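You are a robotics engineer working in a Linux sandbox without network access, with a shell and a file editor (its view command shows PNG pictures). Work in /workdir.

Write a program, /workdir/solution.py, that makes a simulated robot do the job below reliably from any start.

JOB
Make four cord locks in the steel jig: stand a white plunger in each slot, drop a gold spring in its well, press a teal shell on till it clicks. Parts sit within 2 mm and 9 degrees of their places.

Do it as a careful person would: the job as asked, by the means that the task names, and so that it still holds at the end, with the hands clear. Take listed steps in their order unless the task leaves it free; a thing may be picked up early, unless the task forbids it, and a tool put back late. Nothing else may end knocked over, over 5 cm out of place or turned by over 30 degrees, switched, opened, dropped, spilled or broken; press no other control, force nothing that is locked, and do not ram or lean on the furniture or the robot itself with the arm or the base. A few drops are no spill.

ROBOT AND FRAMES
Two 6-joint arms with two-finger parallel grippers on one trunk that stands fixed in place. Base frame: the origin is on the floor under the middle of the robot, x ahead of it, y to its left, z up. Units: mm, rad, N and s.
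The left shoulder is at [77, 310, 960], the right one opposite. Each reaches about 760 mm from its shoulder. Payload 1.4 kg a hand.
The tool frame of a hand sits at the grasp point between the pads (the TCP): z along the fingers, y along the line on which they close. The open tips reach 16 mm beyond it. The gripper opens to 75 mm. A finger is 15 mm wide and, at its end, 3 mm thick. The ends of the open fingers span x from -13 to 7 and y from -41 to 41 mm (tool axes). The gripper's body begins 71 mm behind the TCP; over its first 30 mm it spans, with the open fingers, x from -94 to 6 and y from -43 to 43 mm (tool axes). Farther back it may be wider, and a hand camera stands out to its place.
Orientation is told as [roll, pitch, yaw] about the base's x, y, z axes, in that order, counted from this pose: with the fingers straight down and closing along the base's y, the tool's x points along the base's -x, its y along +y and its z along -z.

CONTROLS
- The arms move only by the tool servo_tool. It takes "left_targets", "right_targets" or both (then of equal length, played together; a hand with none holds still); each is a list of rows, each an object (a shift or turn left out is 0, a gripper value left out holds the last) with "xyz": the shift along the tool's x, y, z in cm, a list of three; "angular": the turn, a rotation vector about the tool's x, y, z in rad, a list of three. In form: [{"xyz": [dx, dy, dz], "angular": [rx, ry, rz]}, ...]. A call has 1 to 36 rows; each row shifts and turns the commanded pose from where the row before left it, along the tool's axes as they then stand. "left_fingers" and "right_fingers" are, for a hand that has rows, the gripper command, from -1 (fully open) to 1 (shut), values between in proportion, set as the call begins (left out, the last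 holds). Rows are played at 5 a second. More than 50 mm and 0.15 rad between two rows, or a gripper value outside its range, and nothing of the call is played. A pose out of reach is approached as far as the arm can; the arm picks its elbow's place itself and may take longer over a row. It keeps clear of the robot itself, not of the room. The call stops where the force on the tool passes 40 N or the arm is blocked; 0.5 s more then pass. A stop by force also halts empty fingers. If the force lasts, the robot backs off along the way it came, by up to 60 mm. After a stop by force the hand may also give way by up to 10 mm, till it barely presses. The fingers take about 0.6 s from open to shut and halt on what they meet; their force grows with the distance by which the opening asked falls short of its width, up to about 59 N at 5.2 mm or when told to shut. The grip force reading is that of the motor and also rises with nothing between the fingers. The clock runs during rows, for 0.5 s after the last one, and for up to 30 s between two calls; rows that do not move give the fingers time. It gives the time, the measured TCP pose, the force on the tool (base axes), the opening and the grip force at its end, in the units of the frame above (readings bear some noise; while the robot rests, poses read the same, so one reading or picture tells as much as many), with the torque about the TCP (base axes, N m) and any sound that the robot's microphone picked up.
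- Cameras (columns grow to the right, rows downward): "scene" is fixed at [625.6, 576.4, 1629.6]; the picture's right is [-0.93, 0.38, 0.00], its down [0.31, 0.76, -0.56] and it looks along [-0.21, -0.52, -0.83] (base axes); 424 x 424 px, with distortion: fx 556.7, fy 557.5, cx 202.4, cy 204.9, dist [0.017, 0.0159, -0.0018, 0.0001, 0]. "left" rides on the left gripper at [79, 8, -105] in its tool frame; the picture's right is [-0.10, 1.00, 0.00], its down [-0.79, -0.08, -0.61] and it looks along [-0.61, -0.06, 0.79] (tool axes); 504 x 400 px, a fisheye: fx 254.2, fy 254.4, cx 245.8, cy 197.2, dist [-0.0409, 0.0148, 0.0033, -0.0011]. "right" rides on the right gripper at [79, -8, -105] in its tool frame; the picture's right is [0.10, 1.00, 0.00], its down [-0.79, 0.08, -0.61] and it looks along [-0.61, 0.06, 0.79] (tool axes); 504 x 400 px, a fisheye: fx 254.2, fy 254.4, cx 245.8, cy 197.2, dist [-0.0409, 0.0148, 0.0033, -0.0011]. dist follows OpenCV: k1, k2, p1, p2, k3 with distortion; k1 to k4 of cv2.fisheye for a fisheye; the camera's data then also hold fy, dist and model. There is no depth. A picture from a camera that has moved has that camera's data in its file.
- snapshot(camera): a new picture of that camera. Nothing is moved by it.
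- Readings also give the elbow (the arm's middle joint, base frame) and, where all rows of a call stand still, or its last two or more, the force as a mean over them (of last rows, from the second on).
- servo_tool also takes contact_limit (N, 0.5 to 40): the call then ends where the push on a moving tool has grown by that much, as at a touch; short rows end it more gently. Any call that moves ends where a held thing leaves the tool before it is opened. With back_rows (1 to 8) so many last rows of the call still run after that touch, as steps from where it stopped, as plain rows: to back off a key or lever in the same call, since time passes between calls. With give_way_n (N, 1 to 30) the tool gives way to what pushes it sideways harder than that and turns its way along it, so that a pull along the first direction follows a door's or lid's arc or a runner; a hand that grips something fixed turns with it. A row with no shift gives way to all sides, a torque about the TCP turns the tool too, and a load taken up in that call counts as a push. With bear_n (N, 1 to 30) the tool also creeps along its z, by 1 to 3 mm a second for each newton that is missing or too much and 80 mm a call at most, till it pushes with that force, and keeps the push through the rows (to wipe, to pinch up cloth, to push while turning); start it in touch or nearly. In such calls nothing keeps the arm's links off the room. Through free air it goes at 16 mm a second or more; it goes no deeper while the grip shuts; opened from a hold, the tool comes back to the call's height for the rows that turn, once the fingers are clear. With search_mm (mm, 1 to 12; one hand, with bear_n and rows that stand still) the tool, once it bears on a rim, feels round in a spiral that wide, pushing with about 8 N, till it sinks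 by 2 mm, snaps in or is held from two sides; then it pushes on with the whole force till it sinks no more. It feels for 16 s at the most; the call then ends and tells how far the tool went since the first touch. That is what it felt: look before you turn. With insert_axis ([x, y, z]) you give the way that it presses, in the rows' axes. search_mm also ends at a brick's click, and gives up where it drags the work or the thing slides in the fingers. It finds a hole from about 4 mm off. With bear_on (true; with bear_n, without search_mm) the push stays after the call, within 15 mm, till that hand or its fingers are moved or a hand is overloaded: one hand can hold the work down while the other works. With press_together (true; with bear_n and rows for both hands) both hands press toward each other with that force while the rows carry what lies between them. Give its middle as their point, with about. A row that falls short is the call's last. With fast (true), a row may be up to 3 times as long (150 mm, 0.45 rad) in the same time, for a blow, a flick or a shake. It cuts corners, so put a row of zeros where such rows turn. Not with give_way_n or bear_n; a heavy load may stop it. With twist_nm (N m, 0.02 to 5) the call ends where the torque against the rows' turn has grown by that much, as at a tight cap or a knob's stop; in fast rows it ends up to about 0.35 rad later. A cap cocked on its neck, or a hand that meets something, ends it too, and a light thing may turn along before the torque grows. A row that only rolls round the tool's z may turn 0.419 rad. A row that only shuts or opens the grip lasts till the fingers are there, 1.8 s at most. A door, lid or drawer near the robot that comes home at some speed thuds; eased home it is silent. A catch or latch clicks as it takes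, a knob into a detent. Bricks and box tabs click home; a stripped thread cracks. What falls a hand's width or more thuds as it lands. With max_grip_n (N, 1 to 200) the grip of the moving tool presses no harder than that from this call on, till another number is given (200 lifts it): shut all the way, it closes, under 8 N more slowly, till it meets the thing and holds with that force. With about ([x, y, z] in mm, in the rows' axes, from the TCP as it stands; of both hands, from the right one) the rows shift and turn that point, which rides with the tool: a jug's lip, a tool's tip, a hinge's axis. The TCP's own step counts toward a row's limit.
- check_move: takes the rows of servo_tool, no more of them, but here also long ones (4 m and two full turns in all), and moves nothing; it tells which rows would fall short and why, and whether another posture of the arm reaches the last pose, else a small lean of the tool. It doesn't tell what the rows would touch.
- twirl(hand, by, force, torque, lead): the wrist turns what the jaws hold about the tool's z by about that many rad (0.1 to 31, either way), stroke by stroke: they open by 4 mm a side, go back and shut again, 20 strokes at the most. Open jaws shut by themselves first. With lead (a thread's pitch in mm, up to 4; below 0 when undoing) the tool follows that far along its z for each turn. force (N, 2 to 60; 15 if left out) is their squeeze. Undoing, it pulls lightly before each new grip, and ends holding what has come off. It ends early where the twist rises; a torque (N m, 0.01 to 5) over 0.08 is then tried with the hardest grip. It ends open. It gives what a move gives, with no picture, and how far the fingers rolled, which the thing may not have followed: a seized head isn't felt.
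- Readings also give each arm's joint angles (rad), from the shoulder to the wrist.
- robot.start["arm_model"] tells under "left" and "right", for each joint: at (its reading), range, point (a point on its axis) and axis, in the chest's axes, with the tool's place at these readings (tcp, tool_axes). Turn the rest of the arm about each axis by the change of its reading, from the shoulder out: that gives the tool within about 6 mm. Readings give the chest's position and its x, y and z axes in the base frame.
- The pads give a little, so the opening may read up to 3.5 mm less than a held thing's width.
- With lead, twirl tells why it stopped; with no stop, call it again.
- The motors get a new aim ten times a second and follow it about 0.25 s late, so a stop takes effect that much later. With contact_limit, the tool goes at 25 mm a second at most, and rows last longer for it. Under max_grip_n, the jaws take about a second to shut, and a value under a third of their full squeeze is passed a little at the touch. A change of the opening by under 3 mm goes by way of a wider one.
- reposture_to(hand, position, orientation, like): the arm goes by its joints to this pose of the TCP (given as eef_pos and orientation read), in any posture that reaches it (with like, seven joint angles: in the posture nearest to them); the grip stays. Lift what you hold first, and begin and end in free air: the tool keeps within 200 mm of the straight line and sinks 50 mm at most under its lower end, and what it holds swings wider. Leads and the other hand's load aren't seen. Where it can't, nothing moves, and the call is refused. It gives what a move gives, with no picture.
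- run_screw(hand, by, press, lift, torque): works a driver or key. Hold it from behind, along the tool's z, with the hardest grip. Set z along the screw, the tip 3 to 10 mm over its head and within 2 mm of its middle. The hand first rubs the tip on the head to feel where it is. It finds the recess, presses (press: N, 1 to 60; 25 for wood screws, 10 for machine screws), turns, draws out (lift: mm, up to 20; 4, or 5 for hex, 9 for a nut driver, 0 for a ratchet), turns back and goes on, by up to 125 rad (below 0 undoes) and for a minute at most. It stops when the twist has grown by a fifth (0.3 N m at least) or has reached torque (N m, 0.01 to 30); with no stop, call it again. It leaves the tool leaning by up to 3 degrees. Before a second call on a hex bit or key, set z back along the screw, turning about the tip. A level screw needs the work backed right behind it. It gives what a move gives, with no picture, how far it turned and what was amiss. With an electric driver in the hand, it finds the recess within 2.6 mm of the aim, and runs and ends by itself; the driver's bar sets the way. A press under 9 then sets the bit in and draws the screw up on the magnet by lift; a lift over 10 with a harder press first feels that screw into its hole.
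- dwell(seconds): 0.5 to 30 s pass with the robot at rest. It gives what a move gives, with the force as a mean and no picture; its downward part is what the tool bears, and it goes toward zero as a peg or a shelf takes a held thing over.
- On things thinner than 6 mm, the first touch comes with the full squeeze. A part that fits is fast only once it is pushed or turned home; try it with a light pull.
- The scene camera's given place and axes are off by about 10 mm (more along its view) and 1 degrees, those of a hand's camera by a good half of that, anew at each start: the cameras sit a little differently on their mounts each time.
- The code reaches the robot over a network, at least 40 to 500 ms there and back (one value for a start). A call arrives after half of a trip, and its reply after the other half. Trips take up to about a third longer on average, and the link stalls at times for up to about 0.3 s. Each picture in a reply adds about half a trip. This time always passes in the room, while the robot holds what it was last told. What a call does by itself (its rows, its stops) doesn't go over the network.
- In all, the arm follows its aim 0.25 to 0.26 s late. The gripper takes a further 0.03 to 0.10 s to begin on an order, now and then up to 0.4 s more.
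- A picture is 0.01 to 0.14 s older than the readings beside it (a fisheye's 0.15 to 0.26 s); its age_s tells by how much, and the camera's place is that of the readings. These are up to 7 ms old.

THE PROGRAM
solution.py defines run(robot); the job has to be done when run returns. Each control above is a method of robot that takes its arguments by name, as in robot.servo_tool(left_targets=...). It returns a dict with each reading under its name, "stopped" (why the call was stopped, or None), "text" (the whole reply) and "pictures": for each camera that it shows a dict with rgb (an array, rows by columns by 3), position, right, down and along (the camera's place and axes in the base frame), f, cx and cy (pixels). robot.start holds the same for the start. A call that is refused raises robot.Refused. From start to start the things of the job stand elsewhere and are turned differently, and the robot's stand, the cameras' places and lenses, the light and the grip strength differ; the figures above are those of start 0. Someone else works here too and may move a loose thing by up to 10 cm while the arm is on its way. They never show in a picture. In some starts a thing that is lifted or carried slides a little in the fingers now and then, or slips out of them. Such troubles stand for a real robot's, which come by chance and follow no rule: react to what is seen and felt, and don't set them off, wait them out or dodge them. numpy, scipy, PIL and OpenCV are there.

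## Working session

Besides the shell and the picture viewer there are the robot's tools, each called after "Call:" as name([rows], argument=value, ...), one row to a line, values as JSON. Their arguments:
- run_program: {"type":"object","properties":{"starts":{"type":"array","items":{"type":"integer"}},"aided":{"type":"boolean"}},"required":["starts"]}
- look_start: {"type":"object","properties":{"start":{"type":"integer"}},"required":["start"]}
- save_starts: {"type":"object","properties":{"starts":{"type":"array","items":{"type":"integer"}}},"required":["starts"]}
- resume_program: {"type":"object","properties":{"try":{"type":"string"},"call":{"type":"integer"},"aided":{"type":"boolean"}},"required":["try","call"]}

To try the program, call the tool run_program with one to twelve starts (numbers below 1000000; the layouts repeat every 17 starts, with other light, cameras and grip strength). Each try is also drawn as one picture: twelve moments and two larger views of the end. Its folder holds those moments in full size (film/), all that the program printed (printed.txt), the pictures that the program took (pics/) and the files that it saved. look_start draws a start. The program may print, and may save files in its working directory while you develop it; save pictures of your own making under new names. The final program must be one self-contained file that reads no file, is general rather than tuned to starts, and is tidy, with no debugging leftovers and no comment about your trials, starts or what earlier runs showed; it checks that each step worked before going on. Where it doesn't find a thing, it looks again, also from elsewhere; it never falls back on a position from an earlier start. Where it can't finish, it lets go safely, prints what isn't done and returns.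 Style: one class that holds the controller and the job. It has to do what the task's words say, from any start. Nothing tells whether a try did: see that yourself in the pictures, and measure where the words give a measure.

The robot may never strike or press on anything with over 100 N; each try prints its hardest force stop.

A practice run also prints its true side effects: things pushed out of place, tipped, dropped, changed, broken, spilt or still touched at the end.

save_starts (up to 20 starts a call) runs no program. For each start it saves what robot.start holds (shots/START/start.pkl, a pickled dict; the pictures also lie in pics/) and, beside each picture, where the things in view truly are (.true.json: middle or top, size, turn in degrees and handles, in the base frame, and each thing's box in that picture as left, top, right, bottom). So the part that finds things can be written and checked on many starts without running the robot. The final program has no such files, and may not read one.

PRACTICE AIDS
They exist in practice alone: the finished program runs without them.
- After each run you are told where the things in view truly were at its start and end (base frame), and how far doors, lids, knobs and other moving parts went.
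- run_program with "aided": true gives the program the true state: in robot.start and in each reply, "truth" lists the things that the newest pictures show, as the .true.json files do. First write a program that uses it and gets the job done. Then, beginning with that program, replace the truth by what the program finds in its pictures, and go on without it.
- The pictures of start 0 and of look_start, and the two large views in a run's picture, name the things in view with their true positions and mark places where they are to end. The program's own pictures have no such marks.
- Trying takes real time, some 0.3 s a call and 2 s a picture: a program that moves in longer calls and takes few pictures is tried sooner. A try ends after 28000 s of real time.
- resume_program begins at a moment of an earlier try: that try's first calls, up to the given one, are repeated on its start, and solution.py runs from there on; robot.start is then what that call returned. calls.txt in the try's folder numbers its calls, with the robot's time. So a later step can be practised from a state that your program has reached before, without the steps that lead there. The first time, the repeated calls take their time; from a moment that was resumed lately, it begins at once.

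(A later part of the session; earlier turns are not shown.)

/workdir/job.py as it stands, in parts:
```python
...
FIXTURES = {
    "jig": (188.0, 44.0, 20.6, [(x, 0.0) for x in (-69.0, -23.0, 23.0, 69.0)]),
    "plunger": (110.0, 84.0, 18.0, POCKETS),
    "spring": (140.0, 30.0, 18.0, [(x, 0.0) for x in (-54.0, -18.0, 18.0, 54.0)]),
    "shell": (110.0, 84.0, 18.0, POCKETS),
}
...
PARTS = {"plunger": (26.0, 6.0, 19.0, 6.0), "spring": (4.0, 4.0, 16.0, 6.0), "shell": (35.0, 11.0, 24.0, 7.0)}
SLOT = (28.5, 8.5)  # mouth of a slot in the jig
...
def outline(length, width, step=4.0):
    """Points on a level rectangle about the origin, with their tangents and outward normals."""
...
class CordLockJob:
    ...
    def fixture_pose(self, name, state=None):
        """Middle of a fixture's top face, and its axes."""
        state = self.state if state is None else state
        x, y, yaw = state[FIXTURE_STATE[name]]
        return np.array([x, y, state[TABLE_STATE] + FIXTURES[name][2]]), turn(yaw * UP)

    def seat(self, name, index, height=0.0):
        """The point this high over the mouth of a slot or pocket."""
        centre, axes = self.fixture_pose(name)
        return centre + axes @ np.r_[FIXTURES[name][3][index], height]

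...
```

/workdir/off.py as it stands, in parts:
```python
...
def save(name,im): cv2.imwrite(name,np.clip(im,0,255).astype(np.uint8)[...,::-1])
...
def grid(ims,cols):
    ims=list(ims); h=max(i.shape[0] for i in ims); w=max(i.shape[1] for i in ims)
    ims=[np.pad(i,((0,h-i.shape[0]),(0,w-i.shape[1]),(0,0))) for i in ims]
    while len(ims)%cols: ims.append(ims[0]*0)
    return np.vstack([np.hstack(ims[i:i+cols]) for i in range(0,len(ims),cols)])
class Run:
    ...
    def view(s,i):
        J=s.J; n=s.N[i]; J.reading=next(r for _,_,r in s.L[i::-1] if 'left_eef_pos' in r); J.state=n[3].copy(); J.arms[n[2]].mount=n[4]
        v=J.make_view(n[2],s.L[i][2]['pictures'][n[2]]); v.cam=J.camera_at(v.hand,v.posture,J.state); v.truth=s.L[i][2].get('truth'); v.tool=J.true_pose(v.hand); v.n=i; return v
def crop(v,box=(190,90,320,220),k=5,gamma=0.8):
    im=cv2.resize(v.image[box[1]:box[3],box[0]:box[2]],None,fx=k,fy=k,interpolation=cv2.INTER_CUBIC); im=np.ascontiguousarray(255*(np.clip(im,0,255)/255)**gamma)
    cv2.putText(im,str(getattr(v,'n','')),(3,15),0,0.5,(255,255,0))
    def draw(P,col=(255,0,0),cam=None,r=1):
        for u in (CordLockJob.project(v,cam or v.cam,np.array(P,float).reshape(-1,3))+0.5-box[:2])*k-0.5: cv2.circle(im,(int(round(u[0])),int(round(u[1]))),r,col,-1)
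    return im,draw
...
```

Call:
run_program(starts=[3,1], aided=true)

```text
start 3: the program ran to its end; ended at 296 s after 300 calls; force stops 0; side effects: none; picture: runs/008_start3/film.png
truly, at the start (base frame, mm): steel jig middle [365.0, 40.0, 750.0], turned -90.0 degrees; white plunger middle [283.0, 287.0, 762.0], turned -110.0 degrees; white plunger middle [262.0, 231.0, 762.0], turned -110.0 degrees; white plunger middle [328.0, 270.0, 762.0], turned -110.0 degrees; white plunger middle [307.0, 214.0, 762.0], turned -110.0 degrees; teal shell middle [367.0, -103.0, 763.0], turned -97.0 degrees; teal shell middle [360.0, -162.0, 763.0], turned -97.0 degrees; teal shell middle [415.0, -108.0, 763.0], turned -97.0 degrees; teal shell middle [408.0, -168.0, 763.0], turned -97.0 degrees; spring holder middle [306.0, -68.0, 749.0], turned -92.0 degrees; plunger holder middle [295.0, 251.0, 749.0], turned -110.0 degrees; finished teal lock middle [245.0, -120.0, 746.0], turned -78.0 degrees; shell holder middle [388.0, -135.0, 749.0], turned -97.0 degrees; lid middle [510.0, 100.0, 799.0], turned 98.0 degrees; lidded box for finished locks middle [510.0, 100.0, 770.0], turned 98.0 degrees; ink pad middle [570.0, -200.0, 748.0], turned 90.0 degrees
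truly, at the end (base frame, mm): steel jig middle [365.0, 40.0, 750.0], turned -90.0 degrees; white plunger middle [283.0, 287.0, 762.0], turned -110.0 degrees; gold spring middle [308.0, -14.0, 760.0], turned 88.0 degrees; white plunger middle [365.0, 17.0, 765.0], turned 90.0 degrees; gold spring middle [365.0, 63.0, 771.0], turned -154.0 degrees; white plunger middle [365.0, 63.0, 765.0], turned 90.0 degrees; gold spring middle [365.0, 17.0, 771.0], turned -120.0 degrees; white plunger middle [307.0, 214.0, 762.0], turned -110.0 degrees; gold spring middle [304.0, -122.0, 760.0], turned -62.0 degrees; teal shell middle [367.0, -103.0, 763.0], turned -97.0 degrees; teal shell middle [365.0, 17.0, 773.0], turned -89.0 degrees; teal shell middle [365.0, 63.0, 773.0], turned -90.0 degrees; teal shell middle [408.0, -168.0, 763.0], turned -97.0 degrees; lid middle [510.0, 100.0, 799.0], turned 98.0 degrees; lidded box for finished locks middle [510.0, 100.0, 770.0], turned 98.0 degrees; spring holder middle [306.0, -68.0, 749.0], turned -92.0 degrees
.7, 65.8, 800.6] F [0.3, -0.3, 0.3] op 9.9 58.1  
  look 286 r {'jig': (0.97, 1.6)} ['jig'] [ 0.7  -0.04 -0.24] tcp [368.29  54.63 793.85]
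 foot [ -0.37  -0.91 -13.22] cmd-read [ 2.38  0.56 -0.52] [([365.0, 63.0, 771.0], -154.0, 1, [763.0, 779.0]), ([365.0, 63.0, 765.0], 90.0, 1, [755.0, 774.0]), ([366.0, 64.0, 778.0], -90.0, 2, [765.0, 790.0])]
    287 r t 283.7 [364.3, 65.7, 796.9] F [0.0, -0.7, 1.0] op 9.9 58.2  
  look 288 r {'jig': (0.99, 0.9)} ['jig'] [ 0.37 -0.16 -0.06] tcp [368.44  54.31 790.34]
 foot [ -0.17  -1.19 -16.73] cmd-read [ 1.78  0.66 -0.82] [([365.0, 64.0, 771.0], -154.0, 2, [763.0, 779.0]), ([365.0, 63.0, 764.0], 90.0, 2, [755.0, 774.0]), ([366.0, 64.0, 774.0], -90.0, 2, [762.0, 786.0])]
    289 r t 285.1 [364.0, 65.1, 795.6] F [-2.4, -1.7, 4.3] op 9.9 58.4  ['heard: snap']
  look 290 r {'jig': (0.98, 0.7)} ['jig'] [ 0.48 -0.04 -0.09] tcp [368.25  53.85 789.05]
 foot [ -0.37  -1.65 -18.03] cmd-read [ 2.08  1.26 -3.52] [([366.0, 64.0, 771.0], -154.0, 2, [763.0, 779.0]), ([365.0, 63.0, 764.0], 90.0, 2, [755.0, 774.0]), ([366.0, 63.0, 773.0], -90.0, 2, [761.0, 785.0])]
    291 r t 286.5 [364.0, 65.1, 794.5] F [-1.9, -2.2, 9.2] op 9.9 58.3  
  look 292 r {'jig': (0.98, 1.3)} ['jig'] [0.53 0.05 0.33] tcp [368.28  53.89 788.49]
 foot [ -0.3   -1.56 -18.62] cmd-read [ 2.08  1.26 -6.42] [([366.0, 64.0, 771.0], -154.0, 1, [763.0, 779.0]), ([366.0, 63.0, 764.0], 90.0, 1, [755.0, 773.0]), ([366.0, 63.0, 773.0], -90.0, 1, [761.0, 785.0])]
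    293 r t 287.9 [363.7, 65.3, 793.3] F [-0.6, 1.1, 16.5] op 9.9 58.0  
  look 294 r {'jig': (0.99, 2.0)} ['jig'] [0.74 0.06 0.93] tcp [368.18  54.03 788.07]
 foot [ -0.34  -1.34 -19.07] cmd-read [ 2.38  1.06 -9.22] [([366.0, 64.0, 771.0], -154.0, 1, [763.0, 778.0]), ([366.0, 63.0, 764.0], 90.0, 1, [754.0, 773.0]), ([366.0, 63.0, 773.0], -90.0, 1, [760.0, 785.0])]
    295 r t 289.5 [364.0, 64.8, 794.5] F [1.2, 2.0, 9.1] op 9.9 58.1  
    296 r t 291.9 [363.6, 65.6, 796.5] F [0.0, 0.6, 0.8] op 19.2 0.1  
    297 r t 293.7 [365.5, 66.5, 807.7] F [0.5, -0.1, -1.1] op 19.2 0.0  
  look 298 r {'jig': (0.94, 2.6)} ['jig'] [ 0.06 -0.22 -0.38] tcp [369.36  55.03 800.73]
DONE foot [ 0.82 -0.36 -6.38] cmd-read [ 0.58 -0.14  2.38] [([365.0, 63.0, 771.0], -154.0, 0, [763.0, 779.0]), ([365.0, 63.0, 765.0], 90.0, 0, [755.0, 774.0]), ([365.0, 63.0, 773.0], -90.0, 0, [761.0, 785.0])]
    299 r t 295.1 [365.0, 65.8, 843.8] F [1.6, 0.9, -1.3] op 19.2 0.0  
    300 r t 296.1 [363.6, 65.8, 875.7] F [-1.9, -2.0, -0.9] op 19.2 0.1

start 1: the program ran to its end; ended at 232 s after 269 calls; force stops 0; side effects: none; picture: runs/008_start1/film.png
truly, at the start (base frame, mm): steel jig middle [415.0, 40.0, 750.0], turned -90.0 degrees; white plunger middle [277.0, 245.0, 762.0], turned -84.0 degrees; white plunger middle [283.0, 186.0, 762.0], turned -84.0 degrees; white plunger middle [324.0, 251.0, 762.0], turned -84.0 degrees; white plunger middle [331.0, 191.0, 762.0], turned -84.0 degrees; teal shell middle [447.0, -119.0, 763.0], turned -93.0 degrees; teal shell middle [444.0, -179.0, 763.0], turned -93.0 degrees; teal shell middle [495.0, -122.0, 763.0], turned -93.0 degrees; teal shell middle [492.0, -182.0, 763.0], turned -93.0 degrees; plunger holder middle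 [304.0, 218.0, 749.0], turned -84.0 degrees; finished teal lock middle [295.0, -120.0, 746.0], turned -78.0 degrees; spring holder middle [361.0, 9.0, 749.0], turned -89.0 degrees; lid middle [560.0, 100.0, 799.0], turned 98.0 degrees; shell holder middle [470.0, -150.0, 749.0], turned -93.0 degrees; lidded box for finished locks middle [560.0, 100.0, 770.0], turned 98.0 degrees; ink pad middle [620.0, -200.0, 748.0], turned 90.0 degrees
truly, at the end (base frame, mm): steel jig middle [415.0, 40.0, 750.0], turned -90.0 degrees; white plunger middle [277.0, 245.0, 762.0], turned -84.0 degrees; gold spring middle [360.0, 63.0, 760.0], turned 91.0 degrees; white plunger middle [415.0, 17.0, 765.0], turned -91.0 degrees; gold spring middle [415.0, 67.0, 773.0], turned -151.0 degrees; white plunger middle [415.0, 65.0, 766.0], turned -89.0 degrees; gold spring middle [415.0, 19.0, 772.0], turned -91.0 degrees; white plunger middle [331.0, 191.0, 762.0], turned -84.0 degrees; gold spring middle [362.0, -45.0, 760.0], turned -59.0 degrees; teal shell middle [447.0, -119.0, 763.0], turned -93.0 degrees; teal shell middle [415.0, 32.0, 775.0], turned -91.0 degrees; teal shell middle [416.0, 80.0, 776.0], turned -89.0 degrees; teal shell middle [492.0, -182.0, 763.0], turned -93.0 degrees; spring holder middle [361.0, 9.0, 749.0], turned -89.0 degrees; lid middle [560.0, 100.0, 799.0], turned 98.0 degrees; lidded box for finished locks middle [560.0, 100.0, 770.0], turned 98.0 degrees
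 59.2, 795.8] F [-2.8, -1.2, 0.4] op 10.3 59.5  
  look 255 r {'jig': (0.9, 0.9)} ['jig'] [-0.99  0.02  0.38] tcp [419.84  70.97 798.78]
 foot [ 0.72 -0.15 -9.36] cmd-read [-0.07 -1.72 -2.31] [([415.0, 63.0, 771.0], -155.0, 2, [763.0, 779.0]), ([415.0, 63.0, 765.0], -90.0, 2, [755.0, 774.0]), ([416.0, 74.0, 781.0], -90.0, 0, [769.0, 793.0])]
    256 r t 221.5 [419.0, 59.0, 794.0] F [0.3, 2.7, 6.4] op 10.3 59.0  
  look 257 r {'jig': (0.92, 1.0)} ['jig'] [-0.64  0.03  0.48] tcp [419.96  70.81 797.15]
 foot [  0.84  -0.32 -11.01] cmd-read [ 0.23 -1.52 -4.51] [([415.0, 63.0, 771.0], -155.0, 2, [763.0, 779.0]), ([415.0, 63.0, 764.0], -90.0, 2, [754.0, 774.0]), ([416.0, 74.0, 780.0], -90.0, 0, [768.0, 792.0])]
    258 r t 222.8 [419.4, 59.3, 792.6] F [0.2, 1.2, 10.0] op 10.3 59.0  
  look 259 r {'jig': (0.94, 1.3)} ['jig'] [-0.73  0.02  0.84] tcp [420.23  71.13 796.18]
 foot [  1.11  -0.02 -11.97] cmd-read [-0.17 -1.82 -7.11] [([415.0, 63.0, 771.0], -155.0, 2, [763.0, 779.0]), ([415.0, 63.0, 764.0], -90.0, 2, [754.0, 774.0]), ([416.0, 74.0, 779.0], -90.0, 0, [767.0, 791.0])]
    260 r t 223.9 [419.4, 59.6, 791.0] F [-2.6, -1.3, 11.4] op 10.3 59.0  
  look 261 r {'jig': (0.92, 2.3)} ['jig'] [-0.51  0.01  1.54] tcp [420.49  71.48 795.46]
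 foot [  1.37   0.3  -12.72] cmd-read [-0.17 -2.12 -9.51] [([416.0, 63.0, 771.0], -155.0, 2, [763.0, 779.0]), ([415.0, 63.0, 764.0], -90.0, 2, [754.0, 774.0]), ([416.0, 74.0, 778.0], -90.0, 0, [766.0, 791.0])]
    262 r t 225.1 [419.0, 59.9, 789.5] F [-1.1, 0.7, 11.1] op 10.3 58.8  
  look 263 r {'jig': (0.92, 2.0)} ['jig'] [-0.19  0.    2.  ] tcp [420.49  71.88 794.58]
 foot [  1.34   0.63 -13.63] cmd-read [  0.23  -2.42 -12.01] [([415.0, 64.0, 771.0], -154.0, 0, [763.0, 779.0]), ([415.0, 63.0, 764.0], -89.0, 0, [755.0, 774.0]), ([416.0, 75.0, 777.0], -90.0, 0, [765.0, 789.0])]
    264 r t 226.5 [419.6, 59.7, 790.7] F [-4.6, -2.2, 9.7] op 10.3 59.1  
    265 r t 228.3 [419.1, 58.8, 784.4] F [0.9, 1.3, 0.3] op 19.1 0.0  
    266 r t 230.1 [419.5, 59.6, 801.1] F [2.0, 0.2, -0.3] op 19.1 0.0  
  look 267 r {'jig': (0.86, 3.7)} ['jig'] [-0.76 -0.05 -0.07] tcp [420.24  71.37 803.74]
DONE foot [ 1.09  0.15 -4.46] cmd-read [-0.27 -2.12  2.39] [([415.0, 67.0, 773.0], -151.0, 22, [764.0, 781.0]), ([415.0, 65.0, 766.0], -89.0, 17, [753.0, 779.0]), ([416.0, 80.0, 776.0], -89.0, 24, [759.0, 794.0])]
    268 r t 231.3 [418.8, 58.4, 835.8] F [1.8, 0.4, -1.2] op 19.1 0.0  
    269 r t 232.1 [419.3, 59.5, 864.2] F [3.9, 4.0, 0.7] op 19.1 0.1
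```

```bash
cd /workdir; grep -E "PLAN|HOLD|HOVER|DONE|foot|heard|^\[" runs/008_start1/printed.txt | cut -c1-260
```

```text
PLAN plunger 1 1 (np.float64(0.1059348803307755), 'left', 0.17, np.float64(4.781421830671226), np.float64(4.676905740320555))
HOLD plunger [ 3.92 -0.02 26.47] [179.13  -1.07 -15.8 ] [([283.0, 185.0, 762.0], -84.0, 1, [753.0, 771.0])]
[([283.0, 186.0, 776.0], -84.0, 1, [766.0, 785.0])]
HOVER foot [ 0.13 -0.1   1.75] cmd-read [ 0.58 -0.37  0.53] [([415.0, 16.0, 774.0], -93.0, 1, [764.0, 783.0])]
 foot [ 0.23 -0.65 -4.5 ] cmd-read [ 0.78  0.33 -4.47] [([415.0, 16.0, 768.0], -93.0, 1, [758.0, 777.0])]
DONE foot [-0.23 -0.22 10.33] cmd-read [0.98 0.03 2.43] [([415.0, 17.0, 765.0], -90.0, 10, [754.0, 777.0])]
PLAN plunger 2 2 (np.float64(0.10367343357061468), 'left', 0.17, np.float64(4.832666153874348), np.float64(4.724112868585074))
HOLD plunger [ 3.66 -0.26 27.38] [179.32   0.1  -15.22] [([324.0, 251.0, 762.0], -84.0, 1, [752.0, 771.0])]
[([324.0, 250.0, 775.0], -84.0, 0, [765.0, 784.0])]
HOVER foot [-0.04  0.07  1.48] cmd-read [ 0.28  0.7  -0.44] [([416.0, 63.0, 774.0], -90.0, 1, [764.0, 783.0])]
 foot [ 0.16  0.14 -7.42] cmd-read [ 1.48  0.3  -2.74] [([415.0, 63.0, 765.0], -90.0, 1, [755.0, 774.0])]
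DONE foot [1.21 0.18 9.34] cmd-read [0.08 0.5  2.56] [([415.0, 63.0, 765.0], -90.0, 0, [755.0, 774.0])]
PLAN spring 1 1 (np.float64(0.10955045711398814), 'left', 0.17, np.float64(5.519679449278776), np.float64(6.284993999010068))
HOLD spring [ 3.27  0.41 26.01] [-162.33  -68.14   13.86] [([361.0, -9.0, 761.0], -134.0, 1, [753.0, 769.0])]
[([361.0, -10.0, 772.0], -134.0, 1, [764.0, 780.0])]
HOVER foot [0.19 0.58 2.39] cmd-read [-0.02 -0.26  0.76] [([415.0, 17.0, 765.0], -90.0, 10, [754.0, 777.0]), ([415.0, 18.0, 786.0], -90.0, 1, [778.0, 794.0])]
 foot [0.85 0.09 2.32] cmd-read [-0.72 -0.16 -1.74] [([415.0, 17.0, 765.0], -90.0, 10, [754.0, 777.0]), ([416.0, 17.0, 786.0], -90.0, 1, [778.0, 794.0])]
 foot [ 0.85  0.08 -0.04] cmd-read [-0.92 -0.66 -1.54] [([415.0, 17.0, 765.0], -90.0, 10, [754.0, 777.0]), ([416.0, 17.0, 784.0], -90.0, 1, [776.0, 792.0])]
 foot [ 0.37  0.35 -1.93] cmd-read [-0.22 -0.66 -1.64] [([415.0, 17.0, 765.0], -90.0, 9, [754.0, 777.0]), ([415.0, 18.0, 782.0], -90.0, 1, [774.0, 790.0])]
 foot [ 0.4   0.45 -3.82] cmd-read [-0.02 -0.36 -1.64] [([415.0, 17.0, 766.0], -90.0, 7, [755.0, 777.0]), ([415.0, 18.0, 780.0], -90.0, 1, [772.0, 788.0])]
DONE foot [ 0.65  0.18 12.18] cmd-read [-0.42  0.24  1.46] [([415.0, 17.0, 765.0], -90.0, 9, [754.0, 777.0]), ([415.0, 19.0, 772.0], -90.0, 9, [764.0, 780.0])]
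PLAN spring 2 2 (np.float64(0.11042636046415946), 'left', 0.17, np.float64(5.505823407707494), np.float64(6.272273379279039))
HOLD spring [ 3.39  0.15 26.68] [-162.53  -66.97   13.86] [([361.0, 27.0, 760.0], 161.0, 0, [752.0, 768.0])]
[([360.0, 27.0, 772.0], 161.0, 0, [764.0, 780.0])]
HOVER foot [0.51 0.14 2.26] cmd-read [-0.46  1.22 -0.6 ] [([415.0, 63.0, 785.0], -155.0, 0, [777.0, 793.0]), ([415.0, 63.0, 765.0], -90.0, 0, [755.0, 774.0])]
 foot [0.49 0.43 0.92] cmd-read [-0.26  1.22 -1.3 ] [([415.0, 63.0, 784.0], -155.0, 0, [776.0, 792.0]), ([415.0, 63.0, 765.0], -90.0, 0, [755.0, 774.0])]
 foot [ 0.01  0.71 -0.27] cmd-read [ 0.24  0.82 -2.3 ] [([415.0, 64.0, 783.0], -155.0, 0, [775.0, 791.0]), ([415.0, 63.0, 765.0], -90.0, 0, [755.0, 774.0])]
 foot [ 0.31  0.4  -3.38] cmd-read [ 0.24  1.32 -1.2 ] [([415.0, 64.0, 780.0], -155.0, 0, [772.0, 788.0]), ([415.0, 63.0, 765.0], -90.0, 0, [755.0, 774.0])]
 foot [ 0.5   0.41 -5.02] cmd-read [-0.16  1.02 -1.7 ] [([415.0, 63.0, 778.0], -155.0, 0, [770.0, 786.0]), ([415.0, 63.0, 765.0], -90.0, 0, [755.0, 774.0])]
DONE foot [ 0.07  0.81 11.16] cmd-read [0.04 0.62 1.5 ] [([415.0, 64.0, 771.0], -155.0, 0, [763.0, 779.0]), ([415.0, 63.0, 765.0], -90.0, 0, [755.0, 774.0])]
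PLAN shell 1 1 (np.float64(0.10393497682338895), 'right', 0.17, np.float64(1.5074411478358525), np.float64(1.5656747312887276))
HOLD shell [ 3.52 -0.07 29.77] [  -1.49 -170.44    0.65] [([443.0, -179.0, 763.0], -94.0, 3, [751.0, 776.0])]
[([443.0, -179.0, 776.0], -94.0, 3, [764.0, 788.0])]
HOVER foot [-0.23  0.13  1.57] cmd-read [-0.81  0.16  0.47] [([415.0, 19.0, 772.0], -90.0, 9, [764.0, 780.0]), ([414.0, 27.0, 794.0], -91.0, 2, [781.0, 806.0])]
 foot [-0.04 -0.25 -1.99] cmd-read [-0.81  0.06 -1.53] [([415.0, 19.0, 772.0], -90.0, 9, [764.0, 780.0]), ([415.0, 28.0, 791.0], -91.0, 2, [778.0, 803.0])]
 foot [ 0.17  0.06 -7.24] cmd-read [-0.71 -0.24 -1.63] [([415.0, 17.0, 765.0], -90.0, 9, [754.0, 777.0]), ([415.0, 19.0, 772.0], -90.0, 9, [764.0, 780.0]), ([415.0, 28.0, 785.0], -91.0, 2, [773.0, 798.0])]
 foot [ 0.25  0.32 -9.59] cmd-read [-0.91 -0.34 -3.03] [([415.0, 17.0, 765.0], -91.0, 9, [754.0, 776.0]), ([415.0, 19.0, 772.0], -91.0, 9, [763.0, 780.0]), ([415.0, 28.0, 783.0], -91.0, 2, [771.0, 795.0])]
 foot [  0.42  -0.25 -12.02] cmd-read [-0.61  0.16 -4.33] [([415.0, 17.0, 764.0], -91.0, 2, [754.0, 774.0]), ([415.0, 17.0, 771.0], -91.0, 2, [763.0, 779.0]), ([415.0, 27.0, 781.0], -91.0, 2, [768.0, 793.0])]
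 foot [  0.64  -0.26 -13.34] cmd-read [-1.41  0.56 -6.63] [([415.0, 17.0, 771.0], -90.0, 2, [763.0, 779.0]), ([415.0, 27.0, 780.0], -91.0, 2, [767.0, 792.0])]
 foot [  1.19   0.1  -14.14] cmd-read [-1.31  0.26 -9.13] [([416.0, 17.0, 771.0], -91.0, 2, [763.0, 779.0]), ([416.0, 28.0, 779.0], -91.0, 2, [766.0, 791.0])]
 foot [  1.18   0.24 -14.98] cmd-read [ -1.01   0.26 -11.43] [([416.0, 17.0, 771.0], -90.0, 2, [763.0, 779.0]), ([416.0, 28.0, 778.0], -91.0, 2, [765.0, 790.0])]
DONE foot [ 0.53 -0.16 -4.35] cmd-read [-1.01  0.66  1.87] [([415.0, 18.0, 766.0], -92.0, 17, [753.0, 779.0]), ([415.0, 21.0, 773.0], -91.0, 23, [765.0, 781.0]), ([415.0, 34.0, 777.0], -92.0, 24, [759.0, 795.0])]
PLAN shell 2 2 (np.float64(0.07855818269843745), 'right', 0.3, np.float64(1.5303257083920498), np.float64(1.5885850794309886))
HOLD shell [ 6.65  0.15 29.57] [  -0.04 -162.96    0.23] [([495.0, -122.0, 763.0], -92.0, 1, [751.0, 775.0])]
[([494.0, -122.0, 773.0], -93.0, 1, [761.0, 785.0])]
HOVER foot [ 0.06 -0.26  2.47] cmd-read [ 0.73 -1.52  0.09] [([415.0, 64.0, 771.0], -155.0, 0, [763.0, 779.0]), ([415.0, 63.0, 765.0], -90.0, 0, [755.0, 774.0]), ([414.0, 72.0, 792.0], -90.0, 0, [780.0, 804.0])]
 foot [ 0.42  0.12 -1.56] cmd-read [ 0.23 -1.92 -1.41] [([415.0, 64.0, 771.0], -155.0, 0, [763.0, 779.0]), ([415.0, 63.0, 765.0], -90.0, 0, [755.0, 774.0]), ([415.0, 73.0, 789.0], -90.0, 0, [777.0, 801.0])]
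 foot [ 0.23 -0.58 -6.46] cmd-read [ 0.43 -1.32 -1.41] [([415.0, 64.0, 771.0], -155.0, 0, [763.0, 779.0]), ([415.0, 63.0, 765.0], -90.0, 0, [755.0, 774.0]), ([415.0, 73.0, 784.0], -90.0, 0, [772.0, 796.0])]
 foot [ 0.72 -0.15 -9.36] cmd-read [-0.07 -1.72 -2.31] [([415.0, 63.0, 771.0], -155.0, 2, [763.0, 779.0]), ([415.0, 63.0, 765.0], -90.0, 2, [755.0, 774.0]), ([416.0, 74.0, 781.0], -90.0, 0, [769.0, 793.0])]
 foot [  0.84  -0.32 -11.01] cmd-read [ 0.23 -1.52 -4.51] [([415.0, 63.0, 771.0], -155.0, 2, [763.0, 779.0]), ([415.0, 63.0, 764.0], -90.0, 2, [754.0, 774.0]), ([416.0, 74.0, 780.0], -90.0, 0, [768.0, 792.0])]
 foot [  1.11  -0.02 -11.97] cmd-read [-0.17 -1.82 -7.11] [([415.0, 63.0, 771.0], -155.0, 2, [763.0, 779.0]), ([415.0, 63.0, 764.0], -90.0, 2, [754.0, 774.0]), ([416.0, 74.0, 779.0], -90.0, 0, [767.0, 791.0])]
 foot [  1.37   0.3  -12.72] cmd-read [-0.17 -2.12 -9.51] [([416.0, 63.0, 771.0], -155.0, 2, [763.0, 779.0]), ([415.0, 63.0, 764.0], -90.0, 2, [754.0, 774.0]), ([416.0, 74.0, 778.0], -90.0, 0, [766.0, 791.0])]
 foot [  1.34   0.63 -13.63] cmd-read [  0.23  -2.42 -12.01] [([415.0, 64.0, 771.0], -154.0, 0, [763.0, 779.0]), ([415.0, 63.0, 764.0], -89.0, 0, [755.0, 774.0]), ([416.0, 75.0, 777.0], -90.0, 0, [765.0, 789.0])]
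DONE foot [ 1.09  0.15 -4.46] cmd-read [-0.27 -2.12  2.39] [([415.0, 67.0, 773.0], -151.0, 22, [764.0, 781.0]), ([415.0, 65.0, 766.0], -89.0, 17, [753.0, 779.0]), ([416.0, 80.0, 776.0], -89.0, 24, [759.0, 794.0])]
```

```bash
cd /workdir; grep -E "PLAN|HOLD|HOVER|DONE|foot|heard|^\[" runs/008_start3/printed.txt | cut -c1-240; python3 - <<'E'
import pickle
L=pickle.load(open('/workdir/runs/008_start3/log.pkl','rb')); r=L[289][2]; print(r.keys()); print(r['text'][-400:]); print({k:v for k,v in r.items() if 'heard' in k or 'sound' in k})
E
```

```text
PLAN plunger 1 1 (np.float64(0.10165007900282802), 'left', 0.17, np.float64(1.1918869473642622), np.float64(4.688837886953982))
HOLD plunger [ 3.52 -1.01 26.03] [  -0.62 -169.95    0.18] [([262.0, 231.0, 762.0], -111.0, 2, [753.0, 772.0])]
[([262.0, 230.0, 778.0], -111.0, 2, [769.0, 788.0])]
HOVER foot [0.07 0.46 1.93] cmd-read [ 0.44 -1.81  2.09] [([366.0, 19.0, 775.0], 90.0, 1, [766.0, 785.0])]
 foot [ 0.5   0.02 -3.92] cmd-read [ 0.04 -1.31 -3.51] [([366.0, 18.0, 770.0], 90.0, 1, [760.0, 779.0])]
DONE foot [ 1.23 -1.87 13.03] cmd-read [-0.46  0.29  1.89] [([365.0, 17.0, 765.0], 90.0, 0, [755.0, 774.0])]
PLAN plunger 2 2 (np.float64(0.10338745505547389), 'left', 0.17, np.float64(1.2002340616476248), np.float64(4.695791555259106))
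HOLD plunger [ 4.01 -0.2  26.53] [  -0.32 -170.41    0.3 ] [([328.0, 271.0, 762.0], -110.0, 1, [753.0, 771.0])]
[([327.0, 271.0, 777.0], -110.0, 1, [767.0, 786.0])]
HOVER foot [-0.58 -0.15  2.11] cmd-read [ 0.08 -0.16  2.2 ] [([364.0, 63.0, 773.0], 90.0, 1, [763.0, 782.0])]
 foot [ 0.1  -0.43 -3.97] cmd-read [-0.32 -0.16 -3.  ] [([365.0, 62.0, 767.0], 90.0, 1, [758.0, 777.0])]
DONE foot [ 0.62  0.02 12.73] cmd-read [-1.12 -0.46  2.6 ] [([365.0, 63.0, 765.0], 90.0, 0, [755.0, 774.0])]
PLAN spring 1 1 (np.float64(0.10894931065521657), 'left', 0.17, np.float64(5.451056428531562), np.float64(6.271345653414145))
HOLD spring [ 4.54  0.26 26.06] [-162.4   -67.79   13.99] [([305.0, -86.0, 761.0], -155.0, 0, [753.0, 769.0])]
[([305.0, -87.0, 771.0], -155.0, 0, [763.0, 779.0])]
HOVER foot [-0.84  1.12  1.69] cmd-read [ 1.7  -0.26  2.1 ] [([365.0, 17.0, 765.0], 90.0, 0, [755.0, 774.0]), ([364.0, 18.0, 785.0], -109.0, 0, [777.0, 793.0])]
 foot [-0.35  0.56  0.69] cmd-read [1.4  0.34 0.4 ] [([365.0, 17.0, 765.0], 90.0, 0, [755.0, 774.0]), ([365.0, 18.0, 784.0], -109.0, 0, [777.0, 792.0])]
 foot [-0.04  0.26 -0.67] cmd-read [ 1.2   0.54 -0.3 ] [([365.0, 17.0, 765.0], 90.0, 0, [755.0, 774.0]), ([365.0, 17.0, 783.0], -109.0, 0, [775.0, 791.0])]
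 foot [-0.83  0.82 -3.11] cmd-read [2.3  0.34 0.1 ] [([365.0, 17.0, 765.0], 90.0, 0, [755.0, 774.0]), ([364.0, 18.0, 780.0], -109.0, 0, [773.0, 788.0])]
 foot [-0.8   0.97 -5.14] cmd-read [ 2.3  -0.46  0.8 ] [([365.0, 18.0, 765.0], 90.0, 3, [755.0, 775.0]), ([364.0, 18.0, 778.0], -109.0, 0, [770.0, 786.0])]
DONE foot [-0.35  0.71 11.12] cmd-read [ 0.8  -0.06  3.3 ] [([365.0, 17.0, 765.0], 90.0, 0, [755.0, 774.0]), ([365.0, 17.0, 771.0], -120.0, 0, [763.0, 779.0])]
PLAN spring 2 2 (np.float64(0.10978113446647345), 'left', 0.17, np.float64(5.453700882589918), np.float64(6.275361992018953))
HOLD spring [ 3.93 -0.3  25.29] [-162.36  -67.72   13.92] [([307.0, -50.0, 760.0], 158.0, 0, [753.0, 768.0])]
[([307.0, -49.0, 773.0], 158.0, 0, [766.0, 781.0])]
HOVER foot [ 0.02 -0.2   2.73] cmd-read [1.57 0.9  2.39] [([365.0, 63.0, 786.0], -155.0, 1, [778.0, 794.0]), ([365.0, 63.0, 765.0], 90.0, 0, [755.0, 774.0])]
 foot [ 0.07 -0.45  1.93] cmd-read [1.87 1.2  0.29] [([365.0, 63.0, 785.0], -155.0, 1, [777.0, 793.0]), ([365.0, 63.0, 765.0], 90.0, 0, [755.0, 774.0])]
 foot [ 0.28 -0.64  0.28] cmd-read [1.77 1.5  0.09] [([365.0, 63.0, 784.0], -154.0, 1, [776.0, 791.0]), ([365.0, 63.0, 765.0], 90.0, 0, [755.0, 774.0])]
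 foot [ 0.12 -0.54 -1.7 ] cmd-read [ 1.77  1.1  -0.01] [([365.0, 63.0, 781.0], -154.0, 0, [774.0, 789.0]), ([365.0, 63.0, 765.0], 90.0, 0, [755.0, 774.0])]
 foot [-0.11 -0.35 -4.43] cmd-read [1.77 0.7  0.69] [([365.0, 63.0, 779.0], -154.0, 0, [771.0, 787.0]), ([365.0, 63.0, 765.0], 90.0, 0, [755.0, 774.0])]
DONE foot [ 0.3  -0.51 12.03] cmd-read [1.37 1.1  3.99] [([365.0, 63.0, 771.0], -154.0, 0, [763.0, 779.0]), ([365.0, 63.0, 765.0], 90.0, 0, [755.0, 774.0])]
PLAN shell 1 1 (np.float64(0.10610666781212277), 'right', 0.17, np.float64(1.4498011213026385), np.float64(1.5651743475445272))
HOLD shell [ 5.46  0.4  30.32] [   0.75 -170.37   -0.18] [([361.0, -162.0, 763.0], -95.0, 1, [751.0, 776.0])]
[([360.0, -163.0, 775.0], -95.0, 1, [763.0, 787.0])]
HOVER foot [ 0.1  -0.29  1.32] cmd-read [ 0.11 -0.05  0.99] [([365.0, 17.0, 765.0], 90.0, 0, [755.0, 774.0]), ([365.0, 17.0, 771.0], -120.0, 0, [763.0, 779.0]), ([365.0, 17.0, 792.0], -89.0, 1, [780.0, 805.0])]
 foot [ 0.09 -0.25 -2.22] cmd-read [ 0.21  0.15 -1.11] [([365.0, 17.0, 764.0], 90.0, 0, [755.0, 774.0]), ([365.0, 17.0, 771.0], -120.0, 0, [763.0, 779.0]), ([365.0, 17.0, 789.0], -89.0, 1, [777.0, 801.0])]
 foot [ 0.27 -0.03 -6.38] cmd-read [ 0.51 -0.55 -1.91] [([365.0, 17.0, 764.0], 91.0, 0, [755.0, 774.0]), ([365.0, 17.0, 771.0], -119.0, 0, [763.0, 779.0]), ([366.0, 17.0, 785.0], -89.0, 1, [773.0, 797.0])]
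 foot [ -0.52  -0.94 -11.4 ] cmd-read [ 1.01  0.55 -0.71] [([365.0, 17.0, 765.0], 90.0, 1, [755.0, 774.0]), ([365.0, 17.0, 771.0], -120.0, 1, [763.0, 779.0]), ([365.0, 16.0, 780.0], -89.0, 1, [768.0, 792.0])]
 foot [ -0.05  -0.28 -14.98] cmd-read [ 0.91 -0.45 -1.31] [([365.0, 17.0, 765.0], 90.0, 0, [755.0, 774.0]), ([365.0, 17.0, 771.0], -120.0, 0, [763.0, 779.0]), ([365.0, 16.0, 776.0], -89.0, 1, [764.0, 789.0])]
 foot [ -0.09  -0.36 -17.53] cmd-read [ 1.11  0.05 -2.61] [([365.0, 17.0, 764.0], 90.0, 0, [755.0, 774.0]), ([365.0, 17.0, 771.0], -119.0, 0, [763.0, 779.0]), ([365.0, 17.0, 774.0], -89.0, 1, [762.0, 786.0])]
    237 r t 238.4 [362.5, 20.7, 791.0] F [1.3, 0.6, 9.2] op 10.2 58.0  ['heard: snap']
 foot [ -0.22  -0.05 -18.79] cmd-read [ 0.61  0.25 -4.91] [([365.0, 17.0, 764.0], 90.0, 1, [754.0, 773.0]), ([365.0, 17.0, 771.0], -119.0, 1, [763.0, 779.0]), ([365.0, 17.0, 773.0], -89.0, 1, [760.0, 785.0])]
 foot [ -0.08   0.21 -19.1 ] cmd-read [ 0.51  0.35 -7.91] [([365.0, 17.0, 764.0], 90.0, 1, [754.0, 773.0]), ([365.0, 17.0, 771.0], -120.0, 1, [763.0, 778.0]), ([365.0, 17.0, 773.0], -89.0, 1, [760.0, 785.0])]
DONE foot [-0.55 -0.5  -3.32] cmd-read [0.61 0.45 0.79] [([365.0, 17.0, 765.0], 90.0, 0, [755.0, 774.0]), ([365.0, 17.0, 771.0], -120.0, 0, [763.0, 779.0]), ([365.0, 17.0, 773.0], -89.0, 0, [761.0, 785.0])]
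PLAN shell 2 2 (np.float64(0.10677145011631559), 'right', 0.17, np.float64(1.437223850815478), np.float64(1.5515823834284954))
HOLD shell [ 6.42  1.4  32.43] [   0.33 -170.25    0.16] [([416.0, -108.0, 763.0], -96.0, 2, [751.0, 776.0])]
[([414.0, -110.0, 774.0], -96.0, 2, [762.0, 787.0])]
HOVER foot [ 0.06 -0.29  2.16] cmd-read [ 1.08  0.46 -0.62] [([365.0, 63.0, 771.0], -154.0, 0, [763.0, 779.0]), ([365.0, 63.0, 765.0], 90.0, 0, [755.0, 774.0]), ([366.0, 65.0, 793.0], -90.0, 2, [781.0, 805.0])]
 foot [-0.31 -0.52 -3.24] cmd-read [ 1.88  0.46 -1.42] [([365.0, 63.0, 771.0], -154.0, 0, [763.0, 779.0]), ([365.0, 63.0, 765.0], 90.0, 0, [755.0, 774.0]), ([366.0, 64.0, 787.0], -90.0, 2, [775.0, 800.0])]
 foot [-0.67 -1.13 -8.89] cmd-read [ 2.08  0.96 -0.72] [([365.0, 63.0, 771.0], -154.0, 0, [763.0, 779.0]), ([365.0, 63.0, 765.0], 90.0, 0, [755.0, 774.0]), ([365.0, 64.0, 782.0], -90.0, 2, [770.0, 794.0])]
 foot [ -0.37  -0.91 -13.22] cmd-read [ 2.38  0.56 -0.52] [([365.0, 63.0, 771.0], -154.0, 1, [763.0, 779.0]), ([365.0, 63.0, 765.0], 90.0, 1, [755.0, 774.0]), ([366.0, 64.0, 778.0], -90.0, 2, [765.0, 790.0])]
 foot [ -0.17  -1.19 -16.73] cmd-read [ 1.78  0.66 -0.82] [([365.0, 64.0, 771.0], -154.0, 2, [763.0, 779.0]), ([365.0, 63.0, 764.0], 90.0, 2, [755.0, 774.0]), ([366.0, 64.0, 774.0], -90.0, 2, [762.0, 786.0])]
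    289 r t 285.1 [364.0, 65.1, 795.6] F [-2.4, -1.7, 4.3] op 9.9 58.4  ['heard: snap']
 foot [ -0.37  -1.65 -18.03] cmd-read [ 2.08  1.26 -3.52] [([366.0, 64.0, 771.0], -154.0, 2, [763.0, 779.0]), ([365.0, 63.0, 764.0], 90.0, 2, [755.0, 774.0]), ([366.0, 63.0, 773.0], -90.0, 2, [761.0, 785.0])]
 foot [ -0.3   -1.56 -18.62] cmd-read [ 2.08  1.26 -6.42] [([366.0, 64.0, 771.0], -154.0, 1, [763.0, 779.0]), ([366.0, 63.0, 764.0], 90.0, 1, [755.0, 773.0]), ([366.0, 63.0, 773.0], -90.0, 1, [761.0, 785.0])]
 foot [ -0.34  -1.34 -19.07] cmd-read [ 2.38  1.06 -9.22] [([366.0, 64.0, 771.0], -154.0, 1, [763.0, 778.0]), ([366.0, 63.0, 764.0], 90.0, 1, [754.0, 773.0]), ([366.0, 63.0, 773.0], -90.0, 1, [760.0, 785.0])]
DONE foot [ 0.82 -0.36 -6.38] cmd-read [ 0.58 -0.14  2.38] [([365.0, 63.0, 771.0], -154.0, 0, [763.0, 779.0]), ([365.0, 63.0, 765.0], 90.0, 0, [755.0, 774.0]), ([365.0, 63.0, 773.0], -90.0, 0, [761.0, 785.0])]
dict_keys(['stopped', 'text', 'time_s', 'left_eef_pos', 'left_orientation', 'left_contact_force', 'left_ft_torque', 'left_opening', 'left_grip_force', 'left_joint angles', 'left_elbow', 'right_eef_pos', 'right_orientation', 'right_contact_force', 'right_ft_torque', 'right_opening', 'right_grip_force', 'right_joint angles', 'right_elbow', "right joints allow a turn about the tool's z of", 'chest position', 'chest axes', 'heard', 'truth', 'pictures'])
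]
right_contact_force: [-2.4, -1.7, 4.3]
right_ft_torque: [-0.04, 0.03, 0.0]
right_opening: 9.9
right_grip_force: 58.4
right_joint angles: [0.892, 0.962, 0.0, 1.134, 0.913, 1.461, -0.632]
right_elbow: [208.3, -114.7, 1112.3]
right joints allow a turn about the tool's z of: [2.793, -1.396]
chest position: [-0.0, 0.0, 960.0]
chest axes: [[1.0, 0.0, 0.0], [0.0, 1.0, 0.0], [0.0, 0.0, 1.0]]
heard: snap
{'heard': 'snap'}
```

```bash
cd /workdir; grep -E "look|PLAN" runs/008_start1/printed.txt | sed -n '/PLAN shell 1/,$p' | cut -c1-200 | head -14; cat >> off.py <<'E'
def overlay(R,i,box=(100,0,400,260),k=2,hold=None):
    J=R.J; v=R.view(i); im,d=crop(v,box,k)
    for s in range(4): d(J.seat('jig',s)+outline(*SLOT,3)[0]@J.fixture_pose('jig')[1].T)
    for n in FIXTURES:
        p,A=J.fixture_pose(n); d(p+outline(*FIXTURES[n][:2])[0]@A.T)
        if n!='jig': d([J.seat(n,s,PARTS[n][2]-PARTS[n][3]) for s in range(4)],(255,0,255))
    d([v.tool[0]+v.tool[1]@[7,s*v.opening/2,z] for s in (-1,1) for z in range(-10,17,4)],(0,255,255))
    return im
E
cat > v3.py <<'E'
from off import *
import sys
R=Run(sys.argv[1]); I=list(map(int,sys.argv[2].split(','))) if ',' in sys.argv[2] else [i for i in R.N if int(sys.argv[2].split('-')[0])<=i<=int(sys.argv[2].split('-')[1])][:6]
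kw={}
if len(sys.argv)>3: kw=dict(box=tuple(map(int,sys.argv[3].split(','))),k=float(sys.argv[4]))
save('pics/m.png',grid([overlay(R,i,**kw) for i in I],3))
E
python3 v3.py 008_start1 168-210
```

```text
PLAN shell 1 1 (np.float64(0.10393497682338895), 'right', 0.17, np.float64(1.5074411478358525), np.float64(1.5656747312887276))
  look 160 r {'jig': (0.9, 1.5), 'shell': (0.75, 6.4)} ['jig', 'shell'] [-0.24 -0.24  0.06] tcp [ 440.9  -209.71  856.71]
  look 162 r {'shell': (0.77, 4.3)} ['shell'] [-0.61  1.15 -0.15] tcp [ 446.19 -176.08  797.85]
  look 171 r {'shell': (0.87, 3.3)} ['shell'] [-0.81  1.33  0.02] tcp [ 449.22 -179.74  782.04]
  look 180 r {'shell': (0.93, 1.7)} ['shell'] [-0.89  0.97 -0.27] tcp [ 451.39 -180.42  779.82]
  look 182 r {'shell': (0.93, 1.6)} ['shell'] [-0.75  0.35 -0.62] tcp [ 450.89 -180.92  792.32]
  look 187 r {'jig': (0.85, 4.2), 'plunger': (0.0, 0.0), 'spring': (0.8, 4.3)} ['jig', 'spring'] [-1.15  0.   -0.65] tcp [416.03  28.74 821.45]
  look 189 r {'jig': (0.76, 1.8)} ['jig'] [-1.12  0.17 -0.12] tcp [421.08  27.88 813.18]
  look 195 r {'jig': (0.86, 1.3)} ['jig'] [-0.77  0.26 -0.19] tcp [420.87  26.57 809.32]
  look 196 r {'jig': (0.83, 2.0)} ['jig'] [-1.12  0.22 -0.31] tcp [420.23  26.51 808.96]
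  look 198 r {'jig': (0.84, 1.2)} ['jig'] [-0.97 -0.14 -0.  ] tcp [420.28  25.98 805.37]
  look 200 r {'jig': (0.82, 1.1)} ['jig'] [-0.73 -0.15 -0.19] tcp [420.39  26.17 800.12]
  look 202 r {'jig': (0.83, 1.0)} ['jig'] [-0.8  -0.07  0.01] tcp [420.37  26.31 797.77]
  look 204 r {'jig': (0.85, 1.1)} ['jig'] [-0.46 -0.14  0.22] tcp [420.4   25.57 795.36]
```

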